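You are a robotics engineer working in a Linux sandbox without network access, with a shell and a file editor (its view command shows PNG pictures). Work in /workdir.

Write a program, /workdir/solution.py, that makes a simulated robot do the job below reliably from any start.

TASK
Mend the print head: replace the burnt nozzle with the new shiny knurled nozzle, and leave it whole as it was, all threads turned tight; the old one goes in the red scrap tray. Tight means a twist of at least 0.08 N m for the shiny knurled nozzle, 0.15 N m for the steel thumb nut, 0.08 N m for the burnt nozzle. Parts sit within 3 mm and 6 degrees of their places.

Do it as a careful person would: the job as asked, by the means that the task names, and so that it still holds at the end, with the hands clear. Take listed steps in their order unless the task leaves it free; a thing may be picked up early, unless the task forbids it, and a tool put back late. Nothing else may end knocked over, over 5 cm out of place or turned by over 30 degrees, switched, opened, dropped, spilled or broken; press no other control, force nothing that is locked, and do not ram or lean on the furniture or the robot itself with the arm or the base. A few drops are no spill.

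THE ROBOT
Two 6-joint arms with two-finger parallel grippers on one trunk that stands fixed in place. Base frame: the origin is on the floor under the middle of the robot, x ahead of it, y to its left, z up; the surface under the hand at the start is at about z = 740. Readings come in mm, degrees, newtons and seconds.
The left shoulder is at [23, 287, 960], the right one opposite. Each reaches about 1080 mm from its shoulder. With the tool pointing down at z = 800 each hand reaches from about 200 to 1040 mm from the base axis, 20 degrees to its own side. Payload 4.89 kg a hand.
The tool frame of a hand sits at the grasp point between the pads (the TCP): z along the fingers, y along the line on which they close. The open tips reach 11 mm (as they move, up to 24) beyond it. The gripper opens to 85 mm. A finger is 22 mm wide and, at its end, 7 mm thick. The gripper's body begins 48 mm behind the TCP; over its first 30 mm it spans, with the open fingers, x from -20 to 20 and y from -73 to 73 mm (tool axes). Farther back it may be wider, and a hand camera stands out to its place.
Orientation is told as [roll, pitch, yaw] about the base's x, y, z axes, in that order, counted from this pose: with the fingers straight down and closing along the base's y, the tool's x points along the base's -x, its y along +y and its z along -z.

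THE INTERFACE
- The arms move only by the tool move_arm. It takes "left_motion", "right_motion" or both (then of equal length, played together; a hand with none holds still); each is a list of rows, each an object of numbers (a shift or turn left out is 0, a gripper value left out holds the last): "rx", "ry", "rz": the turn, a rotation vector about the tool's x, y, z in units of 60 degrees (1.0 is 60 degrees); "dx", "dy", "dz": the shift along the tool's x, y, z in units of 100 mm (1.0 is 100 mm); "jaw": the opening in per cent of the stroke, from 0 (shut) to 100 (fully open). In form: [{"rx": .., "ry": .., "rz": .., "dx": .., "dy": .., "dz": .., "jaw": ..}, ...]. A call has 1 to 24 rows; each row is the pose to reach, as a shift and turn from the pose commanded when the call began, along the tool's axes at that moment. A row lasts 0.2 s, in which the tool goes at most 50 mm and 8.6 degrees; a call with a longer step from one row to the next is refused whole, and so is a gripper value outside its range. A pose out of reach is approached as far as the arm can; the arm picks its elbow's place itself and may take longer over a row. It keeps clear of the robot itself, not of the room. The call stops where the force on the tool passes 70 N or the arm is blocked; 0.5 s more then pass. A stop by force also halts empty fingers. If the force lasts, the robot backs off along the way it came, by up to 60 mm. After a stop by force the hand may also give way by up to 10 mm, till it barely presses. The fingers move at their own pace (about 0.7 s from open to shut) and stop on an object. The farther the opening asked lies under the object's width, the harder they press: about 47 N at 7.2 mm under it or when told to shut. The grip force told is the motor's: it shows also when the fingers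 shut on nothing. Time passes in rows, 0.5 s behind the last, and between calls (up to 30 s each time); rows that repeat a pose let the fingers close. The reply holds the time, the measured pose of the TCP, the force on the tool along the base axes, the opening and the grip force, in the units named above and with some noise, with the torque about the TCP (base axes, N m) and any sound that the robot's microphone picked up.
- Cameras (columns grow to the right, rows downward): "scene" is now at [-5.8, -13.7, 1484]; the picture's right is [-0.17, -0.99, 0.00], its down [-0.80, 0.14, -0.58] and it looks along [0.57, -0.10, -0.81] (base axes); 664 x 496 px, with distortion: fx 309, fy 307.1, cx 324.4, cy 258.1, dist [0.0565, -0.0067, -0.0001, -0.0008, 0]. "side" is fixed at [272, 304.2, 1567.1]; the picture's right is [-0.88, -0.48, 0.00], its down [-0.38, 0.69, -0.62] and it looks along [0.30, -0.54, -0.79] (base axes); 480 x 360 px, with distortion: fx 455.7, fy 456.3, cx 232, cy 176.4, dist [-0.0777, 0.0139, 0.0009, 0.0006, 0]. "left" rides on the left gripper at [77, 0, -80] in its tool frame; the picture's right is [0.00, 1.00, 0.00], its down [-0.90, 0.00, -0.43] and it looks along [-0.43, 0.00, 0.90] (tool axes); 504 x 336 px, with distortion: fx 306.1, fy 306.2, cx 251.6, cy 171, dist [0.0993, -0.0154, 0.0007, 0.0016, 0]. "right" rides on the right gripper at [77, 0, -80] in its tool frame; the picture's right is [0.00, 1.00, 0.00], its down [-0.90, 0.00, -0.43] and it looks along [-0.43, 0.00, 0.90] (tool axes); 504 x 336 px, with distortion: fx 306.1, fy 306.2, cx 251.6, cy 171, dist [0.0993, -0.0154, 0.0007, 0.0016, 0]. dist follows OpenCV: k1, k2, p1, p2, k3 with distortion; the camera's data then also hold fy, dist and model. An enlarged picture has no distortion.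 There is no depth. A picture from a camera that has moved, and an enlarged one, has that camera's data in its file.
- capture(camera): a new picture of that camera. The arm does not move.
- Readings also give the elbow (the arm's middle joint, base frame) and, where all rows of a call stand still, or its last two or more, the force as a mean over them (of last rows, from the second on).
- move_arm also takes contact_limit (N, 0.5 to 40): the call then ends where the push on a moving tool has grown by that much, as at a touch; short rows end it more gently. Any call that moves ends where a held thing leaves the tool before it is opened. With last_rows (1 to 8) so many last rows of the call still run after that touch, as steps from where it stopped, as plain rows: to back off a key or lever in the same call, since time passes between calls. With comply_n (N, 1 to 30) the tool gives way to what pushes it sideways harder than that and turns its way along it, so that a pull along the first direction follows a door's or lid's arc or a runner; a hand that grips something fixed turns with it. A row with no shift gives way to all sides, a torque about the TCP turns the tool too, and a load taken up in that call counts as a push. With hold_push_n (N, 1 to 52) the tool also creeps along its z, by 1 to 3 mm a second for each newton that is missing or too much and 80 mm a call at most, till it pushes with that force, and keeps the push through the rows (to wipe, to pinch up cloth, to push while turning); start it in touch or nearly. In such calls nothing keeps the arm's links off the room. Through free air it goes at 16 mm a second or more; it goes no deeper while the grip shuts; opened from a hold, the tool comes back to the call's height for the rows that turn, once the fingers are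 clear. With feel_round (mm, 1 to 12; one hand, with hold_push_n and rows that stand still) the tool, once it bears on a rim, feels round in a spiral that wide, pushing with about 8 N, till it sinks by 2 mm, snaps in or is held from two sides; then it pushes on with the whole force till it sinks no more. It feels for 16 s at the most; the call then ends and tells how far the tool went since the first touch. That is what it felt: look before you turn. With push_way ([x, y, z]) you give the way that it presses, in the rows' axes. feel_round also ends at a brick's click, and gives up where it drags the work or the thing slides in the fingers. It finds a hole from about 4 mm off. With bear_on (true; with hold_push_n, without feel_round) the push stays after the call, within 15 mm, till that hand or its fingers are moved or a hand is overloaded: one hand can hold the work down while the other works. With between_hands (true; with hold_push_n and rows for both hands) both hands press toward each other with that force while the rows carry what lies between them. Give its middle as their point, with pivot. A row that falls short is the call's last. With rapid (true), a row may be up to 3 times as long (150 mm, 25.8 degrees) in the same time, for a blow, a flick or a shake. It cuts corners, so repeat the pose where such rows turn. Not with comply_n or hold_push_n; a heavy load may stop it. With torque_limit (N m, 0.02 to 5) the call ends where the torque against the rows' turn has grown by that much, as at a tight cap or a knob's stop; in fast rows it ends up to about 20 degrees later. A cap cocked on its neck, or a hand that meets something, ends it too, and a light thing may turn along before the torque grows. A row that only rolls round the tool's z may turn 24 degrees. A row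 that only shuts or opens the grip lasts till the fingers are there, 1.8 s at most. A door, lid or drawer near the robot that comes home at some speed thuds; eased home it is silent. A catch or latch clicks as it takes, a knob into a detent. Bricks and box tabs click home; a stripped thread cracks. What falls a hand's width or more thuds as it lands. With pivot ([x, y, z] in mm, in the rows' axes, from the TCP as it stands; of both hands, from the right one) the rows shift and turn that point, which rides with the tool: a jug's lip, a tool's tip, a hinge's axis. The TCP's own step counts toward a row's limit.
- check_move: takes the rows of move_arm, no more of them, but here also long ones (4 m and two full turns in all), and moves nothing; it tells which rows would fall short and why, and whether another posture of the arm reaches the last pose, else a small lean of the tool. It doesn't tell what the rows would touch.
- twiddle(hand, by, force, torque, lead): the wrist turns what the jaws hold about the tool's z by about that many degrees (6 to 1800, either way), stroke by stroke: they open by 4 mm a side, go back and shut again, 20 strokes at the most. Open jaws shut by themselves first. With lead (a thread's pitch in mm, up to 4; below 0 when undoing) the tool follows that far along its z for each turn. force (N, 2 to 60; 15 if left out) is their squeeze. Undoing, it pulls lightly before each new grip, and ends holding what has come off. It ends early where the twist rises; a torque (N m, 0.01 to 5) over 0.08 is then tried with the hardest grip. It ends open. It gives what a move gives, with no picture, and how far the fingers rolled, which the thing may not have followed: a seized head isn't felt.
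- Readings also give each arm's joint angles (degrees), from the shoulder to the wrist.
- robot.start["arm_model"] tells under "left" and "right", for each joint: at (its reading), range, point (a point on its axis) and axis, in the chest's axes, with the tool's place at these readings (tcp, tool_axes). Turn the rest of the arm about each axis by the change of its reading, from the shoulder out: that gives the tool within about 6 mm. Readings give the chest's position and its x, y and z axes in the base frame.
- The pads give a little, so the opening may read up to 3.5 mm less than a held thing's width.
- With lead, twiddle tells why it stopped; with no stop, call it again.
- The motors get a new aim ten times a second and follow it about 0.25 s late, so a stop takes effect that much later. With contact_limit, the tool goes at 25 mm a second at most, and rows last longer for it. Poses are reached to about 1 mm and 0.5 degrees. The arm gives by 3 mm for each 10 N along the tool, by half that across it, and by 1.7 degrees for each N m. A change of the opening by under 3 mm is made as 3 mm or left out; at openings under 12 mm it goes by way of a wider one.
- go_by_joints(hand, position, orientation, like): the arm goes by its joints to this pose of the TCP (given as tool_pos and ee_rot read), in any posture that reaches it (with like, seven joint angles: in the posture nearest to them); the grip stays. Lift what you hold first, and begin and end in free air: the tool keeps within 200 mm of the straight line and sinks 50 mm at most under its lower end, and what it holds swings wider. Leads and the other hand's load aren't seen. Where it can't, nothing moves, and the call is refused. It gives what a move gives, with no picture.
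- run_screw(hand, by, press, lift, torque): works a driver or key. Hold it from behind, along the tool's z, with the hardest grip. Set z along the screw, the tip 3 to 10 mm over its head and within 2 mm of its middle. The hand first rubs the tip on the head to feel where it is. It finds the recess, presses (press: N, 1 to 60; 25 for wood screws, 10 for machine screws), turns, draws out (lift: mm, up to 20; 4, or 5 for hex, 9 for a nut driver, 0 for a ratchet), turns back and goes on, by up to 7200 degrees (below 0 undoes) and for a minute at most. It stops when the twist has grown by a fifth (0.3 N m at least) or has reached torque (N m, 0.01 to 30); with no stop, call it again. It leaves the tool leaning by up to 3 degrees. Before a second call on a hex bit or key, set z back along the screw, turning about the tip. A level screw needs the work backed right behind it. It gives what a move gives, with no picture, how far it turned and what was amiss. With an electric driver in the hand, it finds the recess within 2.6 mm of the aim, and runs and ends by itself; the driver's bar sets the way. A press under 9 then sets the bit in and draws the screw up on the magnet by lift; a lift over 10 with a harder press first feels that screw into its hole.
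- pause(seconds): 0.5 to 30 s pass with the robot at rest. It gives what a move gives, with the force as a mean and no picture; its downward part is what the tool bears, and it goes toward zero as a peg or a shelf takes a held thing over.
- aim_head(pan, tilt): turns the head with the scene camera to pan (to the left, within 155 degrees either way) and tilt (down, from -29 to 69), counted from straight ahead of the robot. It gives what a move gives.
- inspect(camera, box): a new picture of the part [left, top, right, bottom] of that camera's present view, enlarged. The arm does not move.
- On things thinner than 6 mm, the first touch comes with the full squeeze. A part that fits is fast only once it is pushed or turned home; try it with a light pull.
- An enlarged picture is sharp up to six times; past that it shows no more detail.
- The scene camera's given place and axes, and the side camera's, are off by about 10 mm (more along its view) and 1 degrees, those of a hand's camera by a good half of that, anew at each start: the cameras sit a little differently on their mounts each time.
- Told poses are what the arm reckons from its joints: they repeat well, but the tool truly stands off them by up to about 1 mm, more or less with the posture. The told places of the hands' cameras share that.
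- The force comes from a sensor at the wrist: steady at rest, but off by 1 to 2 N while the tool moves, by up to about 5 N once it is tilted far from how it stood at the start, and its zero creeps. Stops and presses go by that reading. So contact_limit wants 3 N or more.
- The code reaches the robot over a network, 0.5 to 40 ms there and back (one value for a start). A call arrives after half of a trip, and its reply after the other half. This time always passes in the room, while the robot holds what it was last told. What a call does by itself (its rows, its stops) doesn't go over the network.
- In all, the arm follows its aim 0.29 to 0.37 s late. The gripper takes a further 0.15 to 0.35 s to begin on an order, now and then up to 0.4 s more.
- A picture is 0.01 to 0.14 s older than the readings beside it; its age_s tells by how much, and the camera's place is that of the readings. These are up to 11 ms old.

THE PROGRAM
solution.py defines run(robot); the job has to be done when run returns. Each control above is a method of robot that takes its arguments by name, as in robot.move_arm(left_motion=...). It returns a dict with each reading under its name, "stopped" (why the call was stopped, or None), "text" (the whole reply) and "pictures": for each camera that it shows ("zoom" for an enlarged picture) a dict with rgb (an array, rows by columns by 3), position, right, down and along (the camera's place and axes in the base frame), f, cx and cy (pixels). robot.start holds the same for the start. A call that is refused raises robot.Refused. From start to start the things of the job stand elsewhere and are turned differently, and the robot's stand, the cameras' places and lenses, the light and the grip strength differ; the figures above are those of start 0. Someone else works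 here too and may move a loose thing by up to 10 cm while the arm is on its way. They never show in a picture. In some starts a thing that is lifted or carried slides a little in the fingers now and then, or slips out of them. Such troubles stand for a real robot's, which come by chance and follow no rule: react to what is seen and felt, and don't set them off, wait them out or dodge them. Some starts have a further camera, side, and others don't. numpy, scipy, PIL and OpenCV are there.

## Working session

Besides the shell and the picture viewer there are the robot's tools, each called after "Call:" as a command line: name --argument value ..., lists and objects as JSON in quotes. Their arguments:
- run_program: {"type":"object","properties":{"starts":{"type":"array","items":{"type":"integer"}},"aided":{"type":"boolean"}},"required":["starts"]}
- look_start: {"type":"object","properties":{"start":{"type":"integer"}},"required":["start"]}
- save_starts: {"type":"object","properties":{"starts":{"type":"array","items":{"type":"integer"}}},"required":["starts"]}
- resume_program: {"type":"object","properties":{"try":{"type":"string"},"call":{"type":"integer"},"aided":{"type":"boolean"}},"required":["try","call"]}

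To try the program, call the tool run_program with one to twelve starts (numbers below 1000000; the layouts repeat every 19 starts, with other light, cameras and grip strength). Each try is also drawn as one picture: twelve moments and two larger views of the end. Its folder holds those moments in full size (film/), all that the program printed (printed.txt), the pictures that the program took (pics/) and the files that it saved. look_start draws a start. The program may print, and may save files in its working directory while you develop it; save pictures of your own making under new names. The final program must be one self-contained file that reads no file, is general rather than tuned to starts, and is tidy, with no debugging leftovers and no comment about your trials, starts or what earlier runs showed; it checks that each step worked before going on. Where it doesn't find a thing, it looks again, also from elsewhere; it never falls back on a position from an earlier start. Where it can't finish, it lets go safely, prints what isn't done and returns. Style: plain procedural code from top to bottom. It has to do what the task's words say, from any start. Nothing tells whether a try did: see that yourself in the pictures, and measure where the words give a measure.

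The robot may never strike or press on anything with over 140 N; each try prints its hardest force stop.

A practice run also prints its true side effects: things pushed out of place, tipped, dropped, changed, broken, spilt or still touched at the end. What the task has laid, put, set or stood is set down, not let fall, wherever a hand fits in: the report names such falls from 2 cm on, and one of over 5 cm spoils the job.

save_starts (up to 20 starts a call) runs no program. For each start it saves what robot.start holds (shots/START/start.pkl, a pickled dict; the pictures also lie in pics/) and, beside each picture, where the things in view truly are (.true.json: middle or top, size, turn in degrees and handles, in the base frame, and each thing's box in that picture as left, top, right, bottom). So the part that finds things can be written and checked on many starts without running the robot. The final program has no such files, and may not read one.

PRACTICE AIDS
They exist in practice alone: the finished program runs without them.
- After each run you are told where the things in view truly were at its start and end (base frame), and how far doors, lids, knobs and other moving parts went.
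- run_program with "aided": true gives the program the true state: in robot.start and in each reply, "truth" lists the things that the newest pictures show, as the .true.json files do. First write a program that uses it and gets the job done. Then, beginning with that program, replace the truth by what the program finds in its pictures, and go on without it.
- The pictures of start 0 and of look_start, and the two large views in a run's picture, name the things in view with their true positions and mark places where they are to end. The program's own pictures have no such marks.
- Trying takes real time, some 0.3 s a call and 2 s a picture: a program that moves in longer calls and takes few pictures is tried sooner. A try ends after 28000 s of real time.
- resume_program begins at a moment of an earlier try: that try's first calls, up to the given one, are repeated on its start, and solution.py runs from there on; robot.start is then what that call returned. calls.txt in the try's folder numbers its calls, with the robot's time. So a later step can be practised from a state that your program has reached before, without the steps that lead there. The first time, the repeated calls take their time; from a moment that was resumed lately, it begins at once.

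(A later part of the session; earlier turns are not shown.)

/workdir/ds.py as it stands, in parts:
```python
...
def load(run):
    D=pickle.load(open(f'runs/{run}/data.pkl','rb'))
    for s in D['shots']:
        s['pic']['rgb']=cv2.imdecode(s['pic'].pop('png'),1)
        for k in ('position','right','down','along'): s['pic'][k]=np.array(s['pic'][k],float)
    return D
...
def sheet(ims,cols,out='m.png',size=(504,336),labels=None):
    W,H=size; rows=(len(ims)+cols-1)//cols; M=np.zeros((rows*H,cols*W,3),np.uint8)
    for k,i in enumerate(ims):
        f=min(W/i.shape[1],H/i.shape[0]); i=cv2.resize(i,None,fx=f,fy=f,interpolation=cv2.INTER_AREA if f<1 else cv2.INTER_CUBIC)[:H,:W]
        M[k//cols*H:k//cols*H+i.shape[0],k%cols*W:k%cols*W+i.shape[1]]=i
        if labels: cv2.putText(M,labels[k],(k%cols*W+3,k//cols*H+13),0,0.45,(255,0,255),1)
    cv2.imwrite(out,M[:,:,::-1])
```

```bash
cd /workdir; cat src/a1.py
```

```text
import pickle
from types import SimpleNamespace
import cv2
import numpy as np
from scipy import ndimage
from scipy.spatial.transform import Rotation
np.set_printoptions(precision=2,suppress=True,linewidth=170)
DOWN = np.diag([-1., 1., -1.])
UP = np.array([0., 0., 1.])
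class Trouble(Exception): pass
LOG=open('log.txt','w')
def log(*a): print('[%d %.0f]'%(S.calls,S.now['time_s']),*a,file=LOG,flush=True)
def act(name, **args):
    S.calls+=1
    if S.calls>700: raise Trouble('too many calls')
    reply = getattr(S.robot, name)(**args)
    if 'left_tool_pos' in reply: S.now = reply
    for t in reply.get('truth') or []: S.truth[t['name']]=t
    S.trace.append((name,{k:(v if 'motion' not in k else (len(v),v[-1])) for k,v in args.items()},reply['text'],reply.get('truth')))
    ex=[l for l in reply['text'].split('\n') if not l.startswith(('left_','right_','chest','head pan','time_s','left joints','right joints'))]
    if name not in('inspect','capture','check_move') and ex: log('   ',name,' | '.join(ex).replace('the force on the tool changed by as much as was asked; the commanded pose now lies on the row\'s line, as far along as the tool got','touch')[:300],'F',S.now['left_contact_force'],'M',S.now['left_moment'],'w',width(),'z',tcp()[2])
    return reply
def axes(angles): return Rotation.from_euler('ZXY', angles, degrees=True).as_matrix() @ DOWN
def tcp(): return np.array(S.now['left_tool_pos'])
def tool_axes(): return Rotation.from_euler('xyz', S.now['left_ee_rot'], degrees=True).as_matrix() @ DOWN
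def width(): return S.now['left_gripper_width']
def near(angle, middle): return middle + (angle - middle + 180) % 360 - 180
def heading(v): return np.degrees(np.arctan2(v[1], v[0]))
def way(a): return np.array([np.cos(np.radians(a)), np.sin(np.radians(a)), 0.])
def mid_yaw(place):
    d=(place-[60,420,0])[:2]
    return heading(d)+np.degrees(np.arcsin(134/np.linalg.norm(d)))
def free_yaw(yaw, place):
    middle = mid_yaw(place)
    return np.clip(near(yaw, middle), middle - 170, middle + 170)
def reach(w): return np.interp(w, [22, 28, 35, 45, 60, 85], [23.9, 23.4, 22.8, 21.4, 18.6, 10.5])
def resync(yaw=None):
    angles = Rotation.from_matrix(tool_axes() @ DOWN).as_euler('ZXY', degrees=True)
    angles[0] = near(angles[0], S.angles[0] if yaw is None else yaw)
    S.aim, S.angles = tcp(), angles
def row_to(place, angles, jaw=None):
    base = axes(S.angles)
    turn = Rotation.from_matrix(base.T @ axes(angles)).as_rotvec(degrees=True)
    row = dict(zip(('dx','dy','dz','rx','ry','rz'), map(float, np.r_[(place - S.aim) @ base / 100, turn / 60])))
    if jaw is not None: row['jaw'] = float(np.clip(jaw / 0.85, 0, 100))
    return row
def go(place, angles=None, jaw=None, step=40, hold=0, **options):
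    start = np.r_[S.aim, S.angles]
    change = np.r_[place, S.angles if angles is None else angles] - start
    count = int(max(np.linalg.norm(change[:3]) / step, np.linalg.norm(change[3:]) / 8)) + 1
    path = [start + change * min(1, (i + 1) / count) for i in range(count + hold)]
    for first in range(0, len(path), 21):
        part = path[first:first + 21]
        reply = act('move_arm', left_motion=[row_to(p[:3], p[3:], jaw) for p in part], **options)
        S.aim, S.angles = part[-1][:3].copy(), part[-1][3:].copy()
        S.acc.append((S.calls,change,S.aim.copy(),S.angles.copy(),tcp(),tool_axes(),reply['stopped'],S.now['left_contact_force']))
        if reply['stopped'] or 'out of reach' in reply['text']:
            resync()
            if not reply['stopped']: raise Trouble('out of reach')
            break
    return reply
def fly(place, angles=None, **options):
    before = S.aim.copy()
    reply = go(np.array(place, float), angles, hold=1, **options)
    if reply['stopped']: return reply
    along = (S.aim - before) / max(np.linalg.norm(S.aim - before), 1e-6)
    miss = tcp() - S.aim
    S.aim = S.aim + miss - along * np.clip(miss @ along, -1., 0.2)
    got = Rotation.from_matrix(tool_axes() @ DOWN).as_euler('ZXY', degrees=True)
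    off = near(got - S.angles, 0)
    S.angles = S.angles + off - np.clip(off, -0.4, 0.4)
    return reply
def jaws(opening, **options):
    return act('move_arm', left_motion=[{'jaw': float(np.clip(opening / 0.85, 0, 100))}], **options)
def travel(place, yaw, z=None, lean=0, **options):
    z = S.table + 160 if z is None else z
    if S.aim[2] < min(z, S.table + 160) - 3: fly([S.aim[0], S.aim[1], min(z, S.table + 160)])
    return fly([place[0], place[1], z], [free_yaw(yaw, place), 0, lean], **options)
def lower(z, limit=4, step=1.5):
    return go(np.array([S.aim[0], S.aim[1], z]), step=step, contact_limit=limit)
def keep(tag,pic):
    p={k:v for k,v in pic.items() if k!='rgb'}; p['png']=cv2.imencode('.png',pic['rgb'])[1]
    S.shots.append(dict(tag=tag,pic=p,tcp=tcp(),R=tool_axes(),w=width(),truth=dict(S.truth),call=S.calls))
def shot(tag): keep(tag,act('capture',camera='left')['pictures']['left'])
def zoom(tag,point,half):
    d=(np.array(point)-tcp())@tool_axes()-S.mount[0]; d=S.mount[1]@d; c=S.lens
    u=np.array([c['cx'],c['cy']])+c['f']*d[:2]/d[2]; hw=max(28,half*c['f']/d[2])
    box=[int(max(0,u[0]-1.5*hw)),int(max(0,u[1]-hw)),int(min(504,u[0]+1.5*hw)),int(min(336,u[1]+hw))]
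    pic=act('inspect',camera='left',box=box)['pictures']['zoom']; keep(tag,pic); return pic
def T(name):
    t=S.truth[name]; return np.array(t['centre'],float),t['yaw'],t['tilt']
def inhand(tag,name,half,off=(0,0,0)):
    zoom(tag,tcp()+tool_axes()@(np.array([0,0,18.])+off),half)
    c,y,t=T(name); log(tag,name,'in tool',(c-tcp())@tool_axes(),'yaw',y,'tilt',t,'w',width(),'gf',S.now['left_finger_force'])
def twist(**args):
    reply = act('twiddle', hand='left', **args)
    joints = S.now['left_joint angles']
    resync(joints[6] - joints[0])
    return reply
NUT,DUCT,SOCK,OLD,NEW='steel thumb nut','cooling duct','silicone sock','burnt nozzle','shiny knurled nozzle'
PART={NUT:dict(w=22.1,open=32,bite=7.5,seat=79,high=15,r=12),DUCT:dict(w=40,open=54,bite=6,seat=74,high=21,r=21),SOCK:dict(w=25.9,open=42,bite=8,seat=78,high=25,r=16),
      OLD:dict(w=14.7,open=26,bite=16,seat=74,high=33,r=8),NEW:dict(w=14.7,open=26,bite=16,seat=74,high=33,r=8)}
A=np.arange(-260,261,2.); GX,GY=np.meshgrid(A,A,indexing='ij')
def height_map(skip=None):
    H=np.zeros(GX.shape); X,Y=GX+S.head[0],GY+S.head[1]
    H[(GX<-203)|(GY>168)]=10
    H=np.maximum(H,np.clip((GX-160)*3.5,0,250))
    H[(abs(GX)<41)&(GY<38)&(GY>-84)]=6
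    for n,t in S.truth.items():
        if n==skip or 'centre' not in t or 'size' not in t: continue
        c=t['centre']; a=np.radians(t['yaw']); u=(X-c[0])*np.cos(a)+(Y-c[1])*np.sin(a); v=-(X-c[0])*np.sin(a)+(Y-c[1])*np.cos(a)
        s=t['size']
        if n in(NEW,OLD): m=u*u+v*v<17**2; top=c[2]+8
        else: m=(abs(u)<s[0]/2+1)&(abs(v)<s[1]/2+1); top=c[2]+s[2]/2
        if c[2]<860: H[m]=np.maximum(H[m],top-S.table)
    H[np.hypot(GX,GY)<29]=107
    m=(abs(GX)<14)&(GY<0)&(GY>-67); H[m]=np.maximum(H[m],94)
    return H
def obstacles(H,place):
    m=(H>0)&(np.hypot(GX+S.head[0]-place[0],GY+S.head[1]-place[1])<190); m[1::2]=False; m[:,1::2]=False
    P=np.c_[GX[m]+S.head[0],GY[m]+S.head[1],H[m]]
    P=np.vstack([P[P[:,2]>d]-d*UP for d in range(0,120,15)])
    return P+S.table*UP
def clearance(points, place, angles, opening):
    q = (points - place) @ axes(angles)
    h = opening / 2
    gap = np.inf
    for x0, x1, y, z0, z1 in [(-11,11,h+8,5,24),(-13,13,h+15,-4,5),(-14,14,h+22,-13,-4),(-20,20,h+32,-32,-13),(-20,20,67,-82,-32),(-45,45,45,-300,-82),(20,102,25,-110,-58)]:
        d = np.abs(q - [(x0+x1)/2,0,(z0+z1)/2]) - [(x1-x0)/2,y,(z1-z0)/2]
        gap = min(gap, (np.linalg.norm(d.clip(0), axis=1) + d.max(1).clip(None, 0)).min())
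    return gap
def free_spot(name):
    H=height_map(name); room=ndimage.distance_transform_edt(H==0)*2; far=np.hypot(GX,GY+20)
    best=None
    for yaw in range(-180,180,30):
        r=room
        if name==DUCT: r=np.minimum(room,ndimage.shift(room,way(yaw)[:2]*27,order=0)+8)
        out=-(way(yaw)[0]*GX+way(yaw)[1]*GY)/np.maximum(np.hypot(GX,GY),1)
        score=np.minimum(r,50)-0.05*far+4*out-0.01*abs(free_yaw(yaw,S.head)-S.angles[0])-100*(np.hypot(GX,GY)<90)
        k=np.unravel_index(score.argmax(),score.shape)
        p=np.array([GX[k],GY[k],0])+S.head
        c=clearance(obstacles(H,p),p+30*UP,[yaw,0,0],54)
        sc=score[k]+min(c,15)
        if best is None or sc>best[0]: best=(sc,p,yaw,r[k],c)
    log('spot',name,best[1]-S.head,best[2:])
    return best[1],best[2]
def grip_z(name,foot): return foot+PART[name]['bite']+reach(PART[name]['w'])
def set_down(name,place,yaw,foot):
    r=travel(place,yaw)
    if width()<5:
        S.yaw[name]=yaw; fly(S.aim+60*UP,jaw=85); shot('dropped '+name); log('DROPPED',name,T(name)); return
    inhand('carried',name,*((42,(27,0,0)) if name==DUCT else (20,)))
    z=grip_z(name,foot)
    fly([place[0],place[1],z+10])
    lower(z-5); log('landed',tcp()[2]-z)
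    inhand('landed',name,*((42,(27,0,0)) if name==DUCT else (20,)))
    jaws(PART[name]['open'])
    travel(place,yaw)
    S.yaw[name]=yaw
    zoom('table '+name,place+10*UP,55 if name==DUCT else 28); log('set',name,T(name)[0]-place,T(name)[1:])
def over(name,place,yaw,foot):
    travel(place,yaw,jaw=PART[name]['open'])
    z=grip_z(name,foot)
    fly([place[0],place[1],z+PART[name]['high']+4-PART[name]['bite']])
    r=go(np.array([place[0],place[1],z]),step=5,contact_limit=8,hold=1)
    log('over',name,tcp()-[place[0],place[1],z])
def unscrew(name,place):
    over(name,place,mid_yaw(S.head),S.table+PART[name]['seat'])
    for _ in range(8):
        r=twist(by=-1800,force=20,lead=-1)
        if 'come off' in (r['stopped'] or ''): break
    else: raise Trouble('not off')
    inhand('off',name,20)
    jaws(0)
    inhand('off hard',name,20)
    S.lift=(T(name)[0][2]-PART[name]['high']/2)
def screw(name,place,torque):
    for _ in range(8):
        r=twist(by=1800,force=15,lead=1,torque=torque)
        zoom('screwed',place+90*UP,25); log(T(name)[0]-S.head,tcp()-place)
        if r['stopped']: break
    jaws(0); m=[]
    for i in range(5):
        go(S.aim,S.angles-[4,0,0],hold=2); m.append(S.now['left_moment'][2])
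    log('proof',m,S.now['left_finger_force'],width(),T(name))
    jaws(PART[name]['open'])
def pick(name):
    c,y,t=T(name); yaw=S.yaw[name]
    for _ in range(3):
        travel(c,yaw,jaw=PART[name]['open']); shot('before '+name); zoom('table '+name,c,55 if name==DUCT else 28)
        c2,y,t=T(name)
        if np.linalg.norm(c2-c)<3: break
        log('MOVED',name,c2-c); c=c2
    log('pick',name,c2-S.head,y,t)
    c=c2
    if name==DUCT:
        yaw=S.duct_yaw+y; c=c+way(yaw)*S.duct_off
    over(name,c,yaw,S.table)
    jaws(0)
    inhand('gripped',name,*((42,(27,0,0)) if name==DUCT else (20,)))
def nozzle_grasp(c,az):
    pts=obstacles(height_map(NEW),c); pts=pts[pts[:,2]>c[2]]; best=None
    for flip in (0,180):
        for dev in (0,-15,15,-30,30):
            for lean in (0,-20,20,-35,35,-50,50,-60,60):
                a=np.radians(abs(lean)); d=6.3/(np.cos(a)+np.sin(a))
                ang=np.array([free_yaw(az+flip+dev,c),0,lean])
                p=c-axes(ang)@[(11-d)*(1 if lean<0 else -1),0,23.9-d]
                gap=clearance(pts,p,ang,27)
                sc=min(gap,10)-0.06*abs(lean)-0.12*abs(dev)-5*(flip+abs(dev)+abs(lean)>0)
                if best is None or sc>best[0]: best=(sc,p,ang,gap,flip+abs(dev)+abs(lean)==0)
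    log('grasp',best); return best
def job():
    act('move_arm',right_motion=[dict(dx=float(-(400-S.now['right_tool_pos'][0])/100*f),dy=float((-560-S.now['right_tool_pos'][1])/100*f),dz=float(-(1100-S.now['right_tool_pos'][2])/100*f)) for f in np.linspace(0,1,13)[1:]])
    keep('scene',act('capture',camera='scene')['pictures']['scene'])
    S.table=740.; S.head=T(SOCK)[0]; S.head[2]=740; S.stud=T(NUT)[0]; S.stud[2]=740; mid=(S.head+S.stud)/2
    az=mid_yaw(mid)
    for yaw in (135,45,-45,-135):
        travel(mid,az+yaw,z=990); shot('high'); zoom('high zoom',mid+95*UP,48)
    for yaw in (-135,-45,45,135):
        travel(mid,az+yaw,z=885); zoom('low zoom',mid+95*UP,45)
    travel(S.stud,az,jaw=0); fly(S.stud+(94+24+6)*UP); lower(740+94+24-6,step=1); log('touch',tcp(),S.now['left_contact_force'])
    act('move_arm',left_motion=[{}]*3); log('touch',tcp(),S.now['left_contact_force'])
    fly(S.aim+20*UP)
    unscrew(NUT,S.stud)
    set_down(NUT,*free_spot(NUT),740)
    yaw=heading(S.head-S.stud); c,y,t=T(DUCT); S.duct_yaw=yaw-y; S.duct_off=np.linalg.norm((c-S.head)[:2])
    travel(S.head,yaw); zoom('head nonut',mid+85*UP,45)
    over(DUCT,S.head,yaw,740+74); jaws(0); inhand('seated',DUCT,42,(27,0,0))
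    go(S.aim+40*UP,step=5)
    set_down(DUCT,*free_spot(DUCT),740)
    travel(S.head,az); zoom('head noduct',mid+85*UP,45)
    over(SOCK,S.head,az,740+78); jaws(0); inhand('seated',SOCK,20)
    go(S.aim+36*UP,step=3); resync()
    inhand('off',SOCK,20)
    set_down(SOCK,*free_spot(SOCK),740)
    travel(S.head,az); zoom('head nosock',mid+85*UP,45)
    unscrew(OLD,S.head)
    go(S.aim+16*UP,step=4)
    tray='scrap tray'
    c,y,t=T(tray); travel(c,S.angles[0]); shot('tray'); c2,y,t=T(tray); log('tray',c2-c,c2-S.head,y); c=c2
    pts=obstacles(height_map(OLD),c); pts=pts[pts[:,2]>770]
    yaw=max(range(-180,180,30),key=lambda a:min(30,clearance(pts,c+30*UP,[a,0,0],26))-0.01*abs(near(a-S.angles[0],0)))
    c[2]=740; set_down(OLD,c,yaw,744); shot('tray')
    for attempt in range(4):
        c,y,t=T(NEW); travel(c,S.angles[0],jaw=27); shot('before '+NEW); c=T(NEW)[0]; pic=zoom('table '+NEW,c,30)
        c2,y,t=T(NEW); sc,pose=search(pic,NOZZLE,[(c2,lying(a)) for a in range(0,360,10)],15); q,pose=refine([pic],NOZZLE,pose,np.diag([5,5,0,0,0,10.])[[0,1,5]])
        log('new',c2-c,c2-S.head,y,t,sc,q,heading(-pose[1][:,2])); y=heading(-pose[1][:,2]); c=c2-4*way(y); c[2]=max(747.4,c[2]-0.3)
        _,p,ang,gap,plain=nozzle_grasp(c,y)
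        travel(c,ang[0]); zoom('table '+NEW,c,28)
        if np.linalg.norm(T(NEW)[0]-c2)>2: log('MOVED'); continue
        back=p-axes(ang)[:,2]*40
        travel(back,ang[0],lean=ang[2],z=905); fly(back); zoom('near '+NEW,c,25); log(T(NEW)[0]-c2)
        r=go(p,step=5,hold=1,contact_limit=6); log('at',tcp()-p)
        jaws(0); inhand('gripped',NEW,22,(-8,0,0))
        go(S.aim+10*UP,step=5); fly(S.aim-axes(ang)[:,2]*30)
        fly([S.aim[0],S.aim[1],905]); inhand('lifted',NEW,22,(-8,0,0))
        if plain and 12<width()<16: break
        if width()<12: continue
        spot,_=free_spot(NEW); out=heading(spot-S.head)+(180 if ang[2]<0 else 0)
        travel(spot,out,lean=ang[2],z=905); fly([spot[0],spot[1],p[2]+8]); lower(p[2]-10); jaws(27); fly(S.aim-axes(S.angles)[:,2]*40); fly([S.aim[0],S.aim[1],905]); shot('replaced')
    ang=np.array([60.,0,90]); R=axes(ang)
    travel(S.head,60,z=920)
    p=S.head+88*UP-R@[-25.2,0,17.6]
    fly(p+50*UP,ang); fly(p+12*UP)
    inhand('level',NEW,24,(-12,0,0)); shot('level')
    c,y,t=T(NEW); p[:2]+=(S.head-c)[:2]; log('shift',(S.head-c)[:2])
    fly(p+6*UP); lower(p[2]-14,limit=5); log('inserted',tcp()[2]-p[2],T(NEW))
    inhand('inserted',NEW,24,(-12,0,0))
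    jaws(30); fly(S.aim+50*UP); fly(S.head+180*UP,[60,0,0])
    travel(S.head,az); zoom('head new',mid+85*UP,45); log(T(NEW))
    over(NEW,S.head,az,740+78); screw(NEW,S.head,0.12)
    travel(S.head,az); zoom('head newtight',mid+85*UP,45); log(T(NEW))
    pick(SOCK); travel(S.head,az); inhand('carried',SOCK,20)
    p=S.head+(S.head*0+tcp()-T(SOCK)[0])*[1,1,0]; p[2]=grip_z(SOCK,740+78)
    fly(p+32*UP); inhand('above',SOCK,20); lower(p[2]-8,limit=25,step=2); log('sock',tcp()-p,T(SOCK))
    inhand('pushed',SOCK,20)
    jaws(42); fly(S.head+(103+24+8)*UP); jaws(10); lower(740+103+24-15,limit=30); log('pressed',tcp()[2]-24,S.now['left_contact_force'],T(SOCK))
    travel(S.head,az,jaw=42); zoom('head sock',mid+85*UP,45); log(T(SOCK))
    pick(DUCT); travel(S.head,yaw0:=heading(S.head-S.stud)); inhand('carried',DUCT,42,(27,0,0))
    c,y,t=T(DUCT); have=y+S.duct_yaw; ring=c+way(have)*S.duct_off; log('duct',ring-tcp(),near(have-yaw0,0))
    p=S.head+(tcp()-ring)*[1,1,0]; p[2]=grip_z(DUCT,740+74)
    fly(p+36*UP,S.angles-[near(have-yaw0,0),0,0]); inhand('above',DUCT,42,(27,0,0)); lower(p[2]-5,limit=6,step=2); log('duct',tcp()-p,T(DUCT))
    inhand('seated',DUCT,42,(27,0,0))
    jaws(54); travel(S.head,yaw0); zoom('head duct',mid+85*UP,45); log(T(DUCT))
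    pick(NUT); travel(S.stud,az); inhand('carried',NUT,20)
    p=S.stud+(tcp()-T(NUT)[0])*[1,1,0]; p[2]=grip_z(NUT,740+79)
    fly(p+16*UP); inhand('above',NUT,20); lower(p[2]-2,limit=4); log('nut',tcp()-p,T(NUT))
    screw(NUT,S.stud,0.22)
    travel(mid,az,jaw=60); zoom('head done',mid+85*UP,45); fly(S.aim+80*UP)
def run(robot):
    S.robot=robot; S.now=robot.start; S.calls=0; S.truth={t['name']:t for t in robot.start['truth']}; S.trace=[]; S.shots=[]; S.acc=[]; S.yaw={}
    S.shoulder=np.array([23.,287,960]); S.angles=np.zeros(3); resync()
    p=robot.start['pictures']['left']; S.lens={k:v for k,v in p.items() if k!='rgb'}
    S.mount=((np.array(p['position'])-tcp())@tool_axes(),np.array([p['right'],p['down'],p['along']])@tool_axes())
    try: job()
    except Exception as e:
        import traceback; traceback.print_exc(); print('FAILED',e)
    pickle.dump(dict(shots=S.shots,trace=S.trace,acc=S.acc,truth0=robot.start['truth']),open('data.pkl','wb'))
```

```bash
cd /workdir; cat ds.py; cat t7.py; cat t5.py; nproc; free -g
```

```text
import sys,time,glob; sys.path.insert(0,'src')
from fit import *
def load(run):
    D=pickle.load(open(f'runs/{run}/data.pkl','rb'))
    for s in D['shots']:
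        s['pic']['rgb']=cv2.imdecode(s['pic'].pop('png'),1)
        for k in ('position','right','down','along'): s['pic'][k]=np.array(s['pic'][k],float)
    return D
RUNS=['016_start%d'%s for s in (0,3,13,14,15,16,17,18)]+['015_start%d'%s for s in (0,3,7,10)]
def sheet(ims,cols,out='m.png',size=(504,336),labels=None):
    W,H=size; rows=(len(ims)+cols-1)//cols; M=np.zeros((rows*H,cols*W,3),np.uint8)
    for k,i in enumerate(ims):
        f=min(W/i.shape[1],H/i.shape[0]); i=cv2.resize(i,None,fx=f,fy=f,interpolation=cv2.INTER_AREA if f<1 else cv2.INTER_CUBIC)[:H,:W]
        M[k//cols*H:k//cols*H+i.shape[0],k%cols*W:k%cols*W+i.shape[1]]=i
        if labels: cv2.putText(M,labels[k],(k%cols*W+3,k//cols*H+13),0,0.45,(255,0,255),1)
    cv2.imwrite(out,M[:,:,::-1])
from ds import *
I=np.eye(3)
def ring(r,w=(1,1,0.7)): return SimpleNamespace(solids=[],rims=[circle(r,0)],pitch=0.8,weights=w)
NUT=SimpleNamespace(solids=[],rims=[circle(9.3,0),circle(3.2,0)],pitch=0.7,weights=(1,1,1))
SOCK=SimpleNamespace(solids=[],rims=[circle(12.6,-4),circle(4.3,0)],pitch=0.7,weights=(1,1,0.5))
res={}
for run in RUNS:
    D=load(run); T={t['name']:t for t in D['truth0']}
    h=np.array(T['silicone sock']['centre']); h[2]=740
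    pics=[s['pic'] for s in D['shots'] if s['tag'] in('high zoom','low zoom')]
    S.camera_error=np.zeros(6); obs=[]
    X=np.array([h+[0,0,103],h+[0,-54,94]])
    sc=[]
    for p in pics:
        for k,sh in enumerate((SOCK,NUT)):
            q,pose=search(p,sh,[(X[k],I)],14); sc.append(q)
            obs.append((p,k,project(p,pose[0]),pixels_per_mm(p,X[k])))
    def f(x):
        Y=X+np.c_[x[6:].reshape(2,2),[0,0]]
        return np.r_[np.concatenate([(project(p,Y[k],x[:6])-u)/s for p,k,u,s in obs])/0.3,x[:3]/5,x[3:6]/0.6]
    o=least_squares(f,np.zeros(10),loss='cauchy'); x=o.x
    print(run,'coarse',x,'res',np.abs(o.fun[:-6]).max()*.3,np.round([min(sc[::2]),min(sc[1::2])],2))
    C=np.array([[0,4.25,103.3],[0,13.1,100.4],[1,9.5,94.1],[1,3.17,94]]); x=np.r_[x,np.zeros(8)]
    for span in (1.2,0.8,0.6):
        S.camera_error=x[:6]; Y=X+np.c_[x[6:10].reshape(2,2),[0,0]]; E=[]
        for p in pics:
            for j,(k,r,z) in enumerate(C):
                r=r+x[10+j]; z=z+x[14+j]; c=np.r_[Y[int(k),:2],740+z]
                pts,n,px,cl=edges(p,ring(r),(c,I),span); E.append((p,j,pts/r,n,px,cl))
        def f(x):
            Y=X+np.c_[x[6:10].reshape(2,2),[0,0]]; out=[]
            for p,j,u,n,px,cl in E:
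                k,r,z=C[j]; P=np.r_[Y[int(k),:2],740+z+x[14+j]]+u*(r+x[10+j])
                out.append(((project(p,P,x[:6])-px)*n).sum(1)*cl/0.15)
            return np.r_[np.concatenate(out),x[:3]/5,x[3:6]/0.6,x[17]*20,((Y[0]-Y[1])[:2]-[0,54])*20]
        o=least_squares(f,x,loss='cauchy'); x=o.x
    print('   ',x[:6],'xy',x[6:10],'r',C[:,1]+x[10:14],'z',C[:,2]+x[14:],'med',np.median(np.abs(o.fun))*.15)
    res[run]=x
pickle.dump(res,open('cal1.pkl','wb'))
from geo import *
from scipy import ndimage as ndi
import warnings; warnings.simplefilter('ignore')
cal=pickle.load(open('cal0.pkl','rb'))
tiles=[]
def chroma(rgb,s=1.0):
    L=np.log(cv2.GaussianBlur(rgb.astype(np.float32),(0,0),s)+8)
    return np.dstack([L[...,0]-L[...,1],L[...,2]-L[...,1],L[...,1]])
def top(v,c,half,res,img):
    a=np.arange(-half,half+1e-6,res)
    X,Y=np.meshgrid(a,a,indexing='ij')
    uv=project(v,np.stack([c[0]+X,c[1]+Y,0*X+c[2]],-1)).astype(np.float32)
    m=cv2.remap(img,uv[...,0],uv[...,1],cv2.INTER_LINEAR)
    ok=(uv[...,0]>3)&(uv[...,0]<500)&(uv[...,1]>3)&(uv[...,1]<332)&((uv[...,1]<222)|(abs(uv[...,0]-252)<105))
    m[~ok]=np.nan
    return m
for s in [0,2,3,4,5,6,7,8,9,10,11,12]:
    D=pickle.load(open(f'runs/014_start{s}/data.pkl','rb'))
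    T={t['name']:t for t in D['start']['truth']}
    h=np.array(T['silicone sock']['centre']); h[2]=740
    E=[];C=[]
    for v in D['views'][:4]:
        V=view_of(v[1],cal[s][0]); c=chroma(V['rgb'])
        m=top(V,h,250,2,c); C.append(m)
        k=np.ones((3,3),np.uint8)
        f=np.dstack([4*(m[...,0]+0.55*m[...,1]),1.2*m[...,1],0.8*m[...,2]])
        f=ndi.gaussian_filter(f,(0.8,0.8,0),truncate=2)
        g=np.linalg.norm(np.gradient(f,axis=(0,1)),axis=(0,3))*3
        E.append(g)
    e=np.nanmedian(E,0); c=np.nanmedian(C,0)
    im=np.dstack([e*500]*3); im[np.isnan(e)]=(0,0,128); im[e>0.22]=(255,0,0)
    tiles.append(im.clip(0,255).astype(np.uint8)[::-1,::-1])
M=np.vstack([np.hstack(tiles[i:i+4]) for i in range(0,12,4)])
cv2.imwrite('m.png',cv2.resize(M[:,:,::-1],None,fx=1.3,fy=1.3))
2
               total        used        free      shared  buff/cache   available
Mem:               3           0           3           0           0           3
Swap:              0           0           0
```

```bash
cd /workdir; cat > s1.py <<'E'
from ds import *
D=load('016_start14')
print([ (i,s['tag']) for i,s in enumerate(D['shots'])])
pick=[0,1,2,3,9,10]+[i for i,s in enumerate(D['shots']) if s['tag'].startswith('head')]
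sheet([D['shots'][i]['pic']['rgb'] for i in pick],4,size=(420,280),labels=[D['shots'][i]['tag'] for i in pick])
E
python3 s1.py
```

```text
[(0, 'scene'), (1, 'high'), (2, 'high zoom'), (3, 'high'), (4, 'high zoom'), (5, 'high'), (6, 'high zoom'), (7, 'high'), (8, 'high zoom'), (9, 'low zoom'), (10, 'low zoom'), (11, 'low zoom'), (12, 'low zoom'), (13, 'off'), (14, 'off hard'), (15, 'carried'), (16, 'landed'), (17, 'table steel thumb nut'), (18, 'head nonut'), (19, 'seated'), (20, 'carried'), (21, 'landed'), (22, 'table cooling duct'), (23, 'head noduct'), (24, 'seated'), (25, 'off'), (26, 'carried'), (27, 'landed'), (28, 'table silicone sock'), (29, 'head nosock'), (30, 'off'), (31, 'off hard'), (32, 'tray'), (33, 'carried'), (34, 'landed'), (35, 'table burnt nozzle'), (36, 'tray'), (37, 'before shiny knurled nozzle'), (38, 'table shiny knurled nozzle'), (39, 'table shiny knurled nozzle'), (40, 'near shiny knurled nozzle'), (41, 'gripped'), (42, 'lifted'), (43, 'replaced'), (44, 'before shiny knurled nozzle'), (45, 'table shiny knurled nozzle'), (46, 'table shiny knurled nozzle'), (47, 'near shiny knurled nozzle'), (48, 'gripped'), (49, 'lifted'), (50, 'level'), (51, 'level'), (52, 'inserted'), (53, 'head new'), (54, 'screwed'), (55, 'screwed'), (56, 'head newtight'), (57, 'before silicone sock'), (58, 'table silicone sock'), (59, 'gripped'), (60, 'carried'), (61, 'above'), (62, 'pushed'), (63, 'head sock'), (64, 'before cooling duct'), (65, 'table cooling duct'), (66, 'gripped'), (67, 'carried'), (68, 'above'), (69, 'seated'), (70, 'head duct'), (71, 'before steel thumb nut'), (72, 'table steel thumb nut'), (73, 'gripped'), (74, 'carried'), (75, 'above'), (76, 'screwed'), (77, 'screwed'), (78, 'screwed'), (79, 'head done')]
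```

View /workdir/m.png

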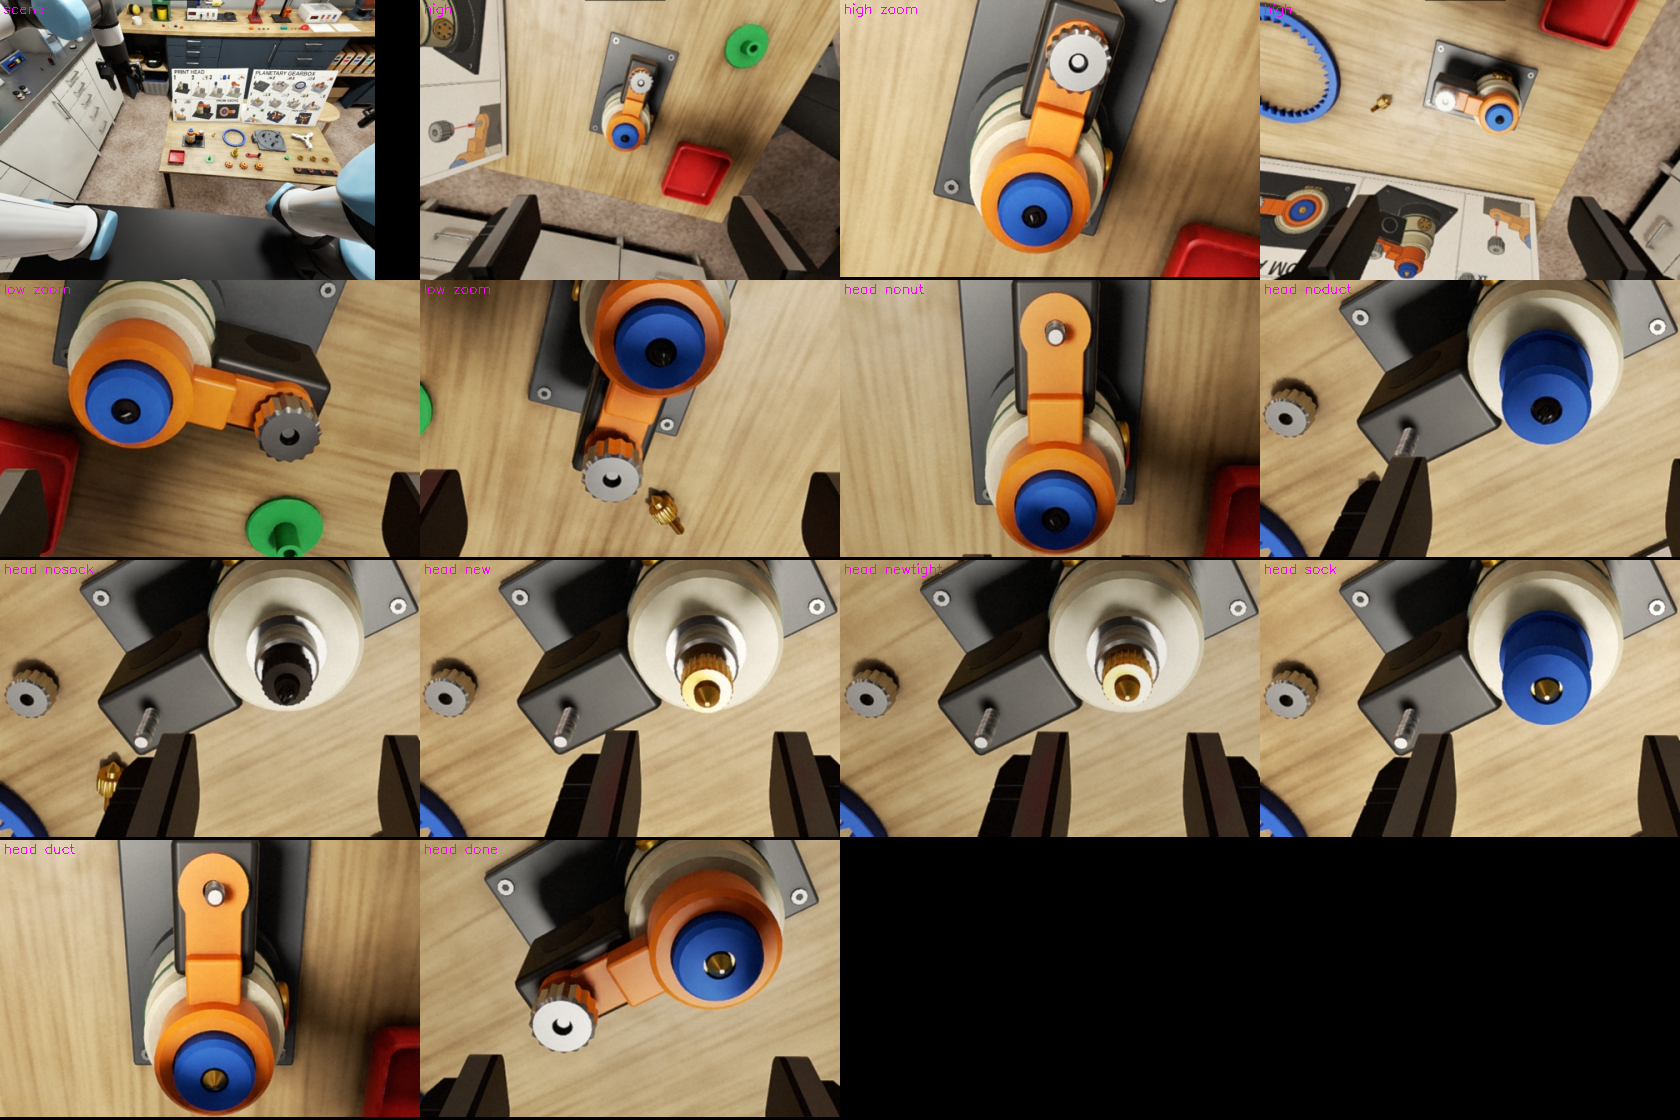

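```bash
cd /workdir; cat > s1.py <<'E'
from ds import *
D=load('016_start14')
pick=[14,15,19,20,25,26,31,33,34,36,38,40,41,42,50,51,52,59,61,62,66,68,69,75]
sheet([D['shots'][i]['pic']['rgb'] for i in pick],6,size=(300,200),labels=[str(i)+D['shots'][i]['tag'] for i in pick])
print(D['truth0'])
for i in pick[:3]: print(D['shots'][i]['pic']['rgb'].shape,{k:v for k,v in D['shots'][i]['pic'].items() if k!='rgb'})
E
python3 s1.py; cat runs/016_start14/log.txt | cut -c1-220 | head -120
```

```text
[{'name': 'cooling duct', 'centre': [565.0, -10.0, 824.0], 'size': [85.0, 40.0, 21.0], 'yaw': -90.0, 'tilt': 0, 'foot_top_z': [814.0, 835.0]}, {'name': 'shiny knurled nozzle', 'centre': [619.0, -122.0, 747.0], 'size': [15.0, 15.0, 33.0], 'yaw': -40.0, 'tilt': 90, 'foot_top_z': [740.0, 755.0]}, {'name': 'silicone sock', 'centre': [565.0, 13.0, 831.0], 'size': [30.0, 30.0, 25.0], 'yaw': -90.0, 'tilt': 0, 'foot_top_z': [818.0, 843.0]}, {'name': 'steel thumb nut', 'centre': [565.0, -41.0, 826.0], 'size': [22.0, 22.0, 15.0], 'yaw': -90.0, 'tilt': 0, 'foot_top_z': [819.0, 834.0]}, {'name': 'burnt nozzle', 'centre': [565.0, 13.0, 831.0], 'size': [15.0, 15.0, 33.0], 'yaw': -90.0, 'tilt': 0, 'foot_top_z': [814.0, 847.0]}, {'name': 'red scrap tray', 'top': [445.0, 80.0, 744.0], 'size': [76.0, 66.0], 'yaw': -90.0}, {'name': 'sun gear', 'centre': [492.0, -230.0, 776.0], 'size': [41.0, 41.0, 72.0], 'yaw': -90.0, 'tilt': 0, 'foot_top_z': [740.0, 812.0]}, {'name': 'planet gear', 'centre': [423.0, -195.0, 751.0], 'size': [41.0, 41.0, 23.0], 'yaw': -90.0, 'tilt': 0, 'foot_top_z': [740.0, 763.0]}, {'name': 'ring gear', 'centre': [610.0, -240.0, 746.0], 'size': [132.0, 132.0, 12.0], 'yaw': -90.0, 'tilt': 0, 'foot_top_z': [740.0, 752.0]}, {'name': 'nozzle stand', 'centre': [450.0, -95.0, 752.0], 'size':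 [48.0, 48.0, 24.0], 'yaw': -90.0, 'tilt': 0, 'foot_top_z': [740.0, 764.0]}, {'name': 'planet gear', 'centre': [423.0, -270.0, 751.0], 'size': [41.0, 41.0, 23.0], 'yaw': -79.0, 'tilt': 0, 'foot_top_z': [740.0, 763.0]}, {'name': 'hand crank', 'centre': [490.0, -327.0, 757.0], 'size': [71.0, 26.0, 33.0], 'yaw': -94.0, 'tilt': 0, 'foot_top_z': [740.0, 773.0]}, {'name': 'planet gear', 'centre': [423.0, -345.0, 751.0], 'size': [41.0, 41.0, 23.0], 'yaw': -68.0, 'tilt': 0, 'foot_top_z': [740.0, 763.0]}, {'name': 'print head leaflet', 'centre': [823.0, -72.0, 873.0], 'size': [420.0, 193.0, 265.0], 'yaw': -86.0, 'tilt': 0, 'foot_top_z': [740.0, 1005.0]}, {'name': 'scrap tray', 'centre': [445.0, 80.0, 752.0], 'size': [85.0, 75.0, 24.0], 'yaw': -90.0, 'tilt': 0, 'foot_top_z': [740.0, 764.0]}, {'name': 'gearbox base', 'centre': [605.0, -426.0, 769.0], 'size': [174.0, 146.0, 58.0], 'yaw': -90.0, 'tilt': 0, 'foot_top_z': [740.0, 798.0]}]
(332, 504, 3) {'position': array([ 608.5, -105.3,  942.3]), 'right': array([-0.84, -0.55,  0.01]), 'down': array([-0.49,  0.76,  0.43]), 'along': array([-0.25,  0.36, -0.9 ]), 'f': 1022.8, 'cx': 242.7, 'cy': -63.1, 'age_s': 0.046}
(332, 504, 3) {'position': array([ 552.8, -197. ,  980.2]), 'right': array([-1., -0.,  0.]), 'down': array([-0.  ,  0.9 ,  0.43]), 'along': array([-0.  ,  0.43, -0.9 ]), 'f': 1022.8, 'cx': 242.7, 'cy': -63.1, 'age_s': 0.014}
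(332, 504, 3) {'position': array([564.1, -65.3, 922. ]), 'right': array([-1.  ,  0.01,  0.  ]), 'down': array([0.01, 0.9 , 0.43]), 'along': array([ 0.  ,  0.43, -0.9 ]), 'f': 440.2, 'cx': 248.6, 'cy': 153.5, 'age_s': 0.017}
[26 36]     move_arm stopped in row 9 (left hand): touch F [-0.5, 0.1, 1.3] M [0.01, -0.07, -0.01] w 0.0 z 857.6
[26 36] touch [565.1 -40.9 857.6] [-0.5, 0.1, 1.3]
[27 38] touch [565.1 -40.9 857.6] [-0.3, 0.2, 0.7]
[32 44] over steel thumb nut [0.9  0.2  0.21]
[33 118]     twiddle fingers rolled: -871.0 | strokes: 7 F [-0.6, -0.3, -0.2] M [0.04, -0.09, -0.02] w 32.9 z 853.0
[34 193]     twiddle fingers rolled: -900.0 | strokes: 6 F [0.0, 0.1, -0.2] M [-0.01, 0.0, 0.0] w 32.9 z 856.7
[35 238]     twiddle fingers rolled: -540.0 | strokes: 4 | stopped: it has come off its thread and is still held F [-0.3, 0.5, -0.1] M [-0.09, -0.05, -0.02] w 22.0 z 863.0
[36 238] off steel thumb nut in tool [ 0.56  0.27 26.  ] yaw 60.0 tilt 1 w 22.0 gf 48.9
[38 239] off hard steel thumb nut in tool [ 0.55  0.27 25.9 ] yaw 60.0 tilt 1 w 22.0 gf 48.7
[38 239] spot steel thumb nut [ -12. -132.    0.] (90, np.float64(50.0), np.float64(14.142135623730951))
[41 242] carried steel thumb nut in tool [ 0.95 -0.14 26.1 ] yaw 27.0 tilt 1 w 22.0 gf 48.9
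[43 245]     move_arm stopped in row 8 (left hand): touch F [0.0, 0.1, 0.8] M [0.01, -0.02, -0.02] w 22.0 z 773.5
[43 245] landed 2.1083333333333485
[44 245] landed steel thumb nut in tool [ 0.66 -0.44 25.5 ] yaw 27.0 tilt 1 w 22.0 gf 48.8
[48 249] set steel thumb nut [ 1. -1.  7.] (26.0, 0)
[53 255] over cooling duct [-0.2 -0.2  0.9]
[55 257] seated cooling duct in tool [22.83 -0.12 16.76] yaw -90.0 tilt 0 w 39.9 gf 47.4
[56 260] spot cooling duct [60. 82.  0.] (-120, np.float64(50.0), np.float64(27.6847290523696))
[60 267] carried cooling duct in tool [21.51  0.07 17.5 ] yaw 61.0 tilt 0 w 39.9 gf 47.9
[62 272]     move_arm stopped in row 11 (left hand): touch F [-0.7, -0.1, -0.3] M [0.01, -0.11, 0.0] w 39.9 z 768.1
[62 272] landed 0.0
[63 272] landed cooling duct in tool [22.21  0.32 17.1 ] yaw 60.0 tilt 0 w 39.9 gf 48.3
[67 276] set cooling duct [12. 19. 10.] (60.0, 0)
[72 283] over silicone sock [-0.2   0.2   0.12]
[74 284] seated silicone sock in tool [ 0.08 -0.44 19.  ] yaw -90.0 tilt 0 w 25.9 gf 48.3
[75 288]     move_arm heard: pop F [-0.4, 0.2, -1.0] M [-0.03, -0.05, -0.04] w 25.9 z 885.4
[76 288] off silicone sock in tool [ 0.09 -0.18 19.4 ] yaw -90.0 tilt 0 w 25.9 gf 48.4
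[76 288] spot silicone sock [-20.  88.   0.] (-90, np.float64(52.0), np.float64(14.705441169852742))
[79 291] carried silicone sock in tool [-0.    0.27 19.7 ] yaw -151.0 tilt 0 w 25.9 gf 48.8
[81 295]     move_arm stopped in row 11 (left hand): touch F [-0.7, -0.1, 0.2] M [0.02, -0.12, 0.0] w 25.9 z 771.7
[81 295] landed 0.125
[82 295] landed silicone sock in tool [-0.1   0.47 18.7 ] yaw -151.0 tilt 0 w 25.9 gf 48.5
[86 299] set silicone sock [ 1.  0. 12.] (-151.0, 0)
[91 306] over burnt nozzle [-0.5  0.2 -0.5]
[92 381]     twiddle fingers rolled: -871.0 | strokes: 7 F [-0.4, 0.6, -0.1] M [-0.07, -0.04, -0.01] w 22.4 z 857.1
[93 440]     twiddle fingers rolled: -720.0 | strokes: 5 | stopped: it has come off its thread and is still held F [-1.1, 0.8, -0.6] M [-0.12, -0.16, -0.02] w 14.7 z 864.3
[94 440] off burnt nozzle in tool [ 0.75  0.1  24.3 ] yaw 64.0 tilt 1 w 14.7 gf 49.1
[96 441] off hard burnt nozzle in tool [ 0.81  0.02 24.2 ] yaw 64.0 tilt 1 w 14.7 gf 48.6
[100 446] tray [0. 0. 0.] [-120.   67.   12.] -90.0
[102 447] carried burnt nozzle in tool [ 0.44  0.2  24.6 ] yaw 31.0 tilt 1 w 14.7 gf 49.1
[104 451]     move_arm stopped in row 9 (left hand): touch F [-0.2, 0.2, -0.1] M [-0.03, -0.05, -0.01] w 14.7 z 784.9
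[104 451] landed 1.0
[105 451] landed burnt nozzle in tool [ 0.9  -0.06 23.9 ] yaw 31.0 tilt 1 w 14.7 gf 48.7
[109 455] set burnt nozzle [ 1.  0. 21.] (31.0, 0)
[113 457] new [0. 0. 0.] [  54. -135.    7.] -40.0 90 0.5785298 0.586436016306659 -41.49700964403581
[113 457] grasp (5.0, array([ 619.38, -122.62,  765.  ]), array([135.83,   0.  ,   0.  ]), np.float64(24.154663401417064), False)
[118 462] [0. 0. 0.]
[119 465] at [0.02 0.32 0.  ]
[121 466] gripped shiny knurled nozzle in tool [-1.19  0.75 17.1 ] yaw -18.0 tilt 90 w 15.0 gf 48.8
[125 470] lifted shiny knurled nozzle in tool [-0.83  0.55 17.5 ] yaw -17.0 tilt 90 w 14.7 gf 48.9
[125 470] spot shiny knurled nozzle [  54. -130.    0.] (90, np.float64(50.0), np.float64(15.945218719101975))
[129 481]     move_arm stopped in row 9 (left hand): touch F [-1.3, 0.4, 0.8] M [-0.04, -0.18, -0.01] w 14.7 z 765.1
[136 486] new [0. 0. 0.] [  55. -132.    8.] 22.0 90 0.56896096 0.5899890821666252 113.03972141298202
[136 486] grasp (10.0, array([ 623.4 , -127.01,  765.3 ]), array([113.04,   0.  ,   0.  ]), np.float64(25.108506259073575), True)
[142 495] [0. 0. 0.]
[143 497] at [0.4  0.01 0.6 ]
[145 498] gripped shiny knurled nozzle in tool [-8.81  0.45 19.01] yaw 25.0 tilt 90 w 14.7 gf 48.9
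[149 502] lifted shiny knurled nozzle in tool [-8.66  0.08 18.22] yaw 25.0 tilt 90 w 14.7 gf 48.7
[153 509] level shiny knurled nozzle in tool [-9.4  -0.   18.78] yaw 57.0 tilt 0 w 14.7 gf 48.6
[154 509] shift [1. 1.]
[156 513]     move_arm stopped in row 13 (left hand): touch F [1.1, -0.3, -1.3] M [-0.2, 0.22, -0.13] w 14.7 z 844.5
[156 513] inserted -8.700000000000045 (array([565.,  13., 835.]), 57.0, 0)
[157 513] inserted shiny knurled nozzle in tool [-9.5   0.2  19.02] yaw 57.0 tilt 0 w 14.7 gf 48.8
[162 522] (array([565.,  13., 835.]), 57.0, 0)
[165 526] over shiny knurled nozzle [ 0.2 -0.6  0.1]
[166 591]     twiddle fingers rolled: 1050.0 | strokes: 7 F [-1.1, 0.6, -1.0] M [-0.08, -0.16, -0.01] w 22.0 z 854.7
[167 591] [ 0.  0. 92.] [ -0.2   0.5 114.7]
[168 636]     twiddle fingers rolled: 361.0 | strokes: 5 | stopped: the twist at the wrist rose to the torque asked for F [-1.0, -0.5, -0.8] M [0.08, -0.15, 0.0] w 22.4 z 854.2
[169 636] [ 0.  0. 91.] [ -0.3   0.6 114.2]
[175 643] proof [0.15, 0.15, 0.22, 0.2, 0.16] 49.2 14.7 (array([565.,  13., 831.]), 57.0, 0)
[179 646] (array([565.,  13., 831.]), 57.0, 0)
[182 649] pick silicone sock [-19.  88.  12.] -151.0 0
[185 653] over silicone sock [-0.4   0.5  -0.08]
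[187 655] gripped silicone sock in tool [-0.56  0.37 18.6 ] yaw -151.0 tilt 0 w 12.2 gf 48.9
[190 659] carried silicone sock in tool [-0.14 -0.33 18.8 ] yaw -90.0 tilt 0 w 12.2 gf 48.8
[192 660] above silicone sock in tool [-0.15 -0.56 18.7 ] yaw -90.0 tilt 0 w 12.2 gf 49.2
[193 665] sock [ 0.   -0.2   1.52] (array([565.,  13., 833.]), -91.0, 4)
[194 665] pushed silicone sock in tool [ 0.08 -0.19 18.1 ] yaw -91.0 tilt 4 w 25.9 gf 49.1
[198 672]     move_arm heard: snap | stopped in row 16 (left hand): touch F [-1.7, 0.6, -0.4] M [-0.07, -0.26, 0.01] w 9.1 z 867.2
[198 672] pressed 843.2 [-1.7, 0.6, -0.4] (array([565.,  13., 831.]), -91.0, 0)
[201 674] (array([565.,  13., 831.]), -91.0, 0)
[204 678] pick cooling duct [ 72. 101.  10.] 60.0 0
[207 682] over cooling duct [0.4  0.52 0.3 ]
[209 684] gripped cooling duct in tool [21.69  0.33 17.36] yaw 61.0 tilt 0 w 39.9 gf 48.0
[213 692] carried cooling duct in tool [23.67 -0.27 17.84] yaw -90.0 tilt 0 w 39.9 gf 47.8
[213 692] duct [  0.3  -0.7 -17.8] 0.0
[215 693] above cooling duct in tool [22.57 -0.21 18.24] yaw -90.0 tilt 0 w 39.9 gf 48.3
[216 698]     move_arm stopped in row 21 (left hand): touch F [-0.8, -0.6, 0.9] M [0.08, -0.06, 0.02] w 39.9 z 842.3
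[216 698] duct [ 0.5 -0.2  0.2] (array([565.,  -9., 825.]), -90.0, 0)
[217 698] seated cooling duct in tool [22.47  0.19 17.34] yaw -90.0 tilt 0 w 39.9 gf 48.1
[221 701] (array([565.,  -9., 824.]), -90.0, 0)
[224 703] pick steel thumb nut [ -11. -133.    7.] 26.0 0
[227 707] over steel thumb nut [ 0.7  -0.8   0.11]
[229 708] gripped steel thumb nut in tool [-0.84 -0.16 23.6 ] yaw 26.0 tilt 1 w 22.0 gf 48.7
[232 714] carried steel thumb nut in tool [-1.99 -0.37 24.4 ] yaw -93.0 tilt 1 w 22.0 gf 48.5
[234 715] above steel thumb nut in tool [-1.71 -0.07 23.9 ] yaw -93.0 tilt 1 w 22.0 gf 48.7
[235 717]     move_arm stopped in row 8 (left hand): touch F [-0.5, 0.2, 1.4] M [0.02, -0.06, 0.01] w 22.0 z 856.5
[235 717] nut [0.1  0.   6.11] (array([565., -41., 832.]), -93.0, 0)
[236 781]     twiddle fingers rolled: 1050.0 | strokes: 7 F [-1.2, 1.1, -0.1] M [-0.12, -0.18, 0.0] w 32.9 z 854.6
[237 781] [  0. -54.  90.] [ -0.3   0.8 114.6]
[238 844]     twiddle fingers rolled: 900.0 | strokes: 6 F [-1.4, 0.4, 0.5] M [-0.05, -0.2, -0.01] w 32.5 z 852.3
[239 844] [  0. -54.  87.] [  0.2   0.5 112.3]
[240 878]     twiddle fingers rolled: 202.0 | strokes: 4 | stopped: the twist at the wrist rose to the torque asked for F [-0.8, 0.3, 0.4] M [-0.01, -0.11, 0.0] w 32.5 z 852.2
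[241 878] [  0. -54.  86.] [  0.2   0.6 112.2]
[247 885] proof [0.31, 0.23, 0.31, 0.15, 0.15] 48.6 22.0 (array([565., -41., 826.]), -98.0, 0)
```

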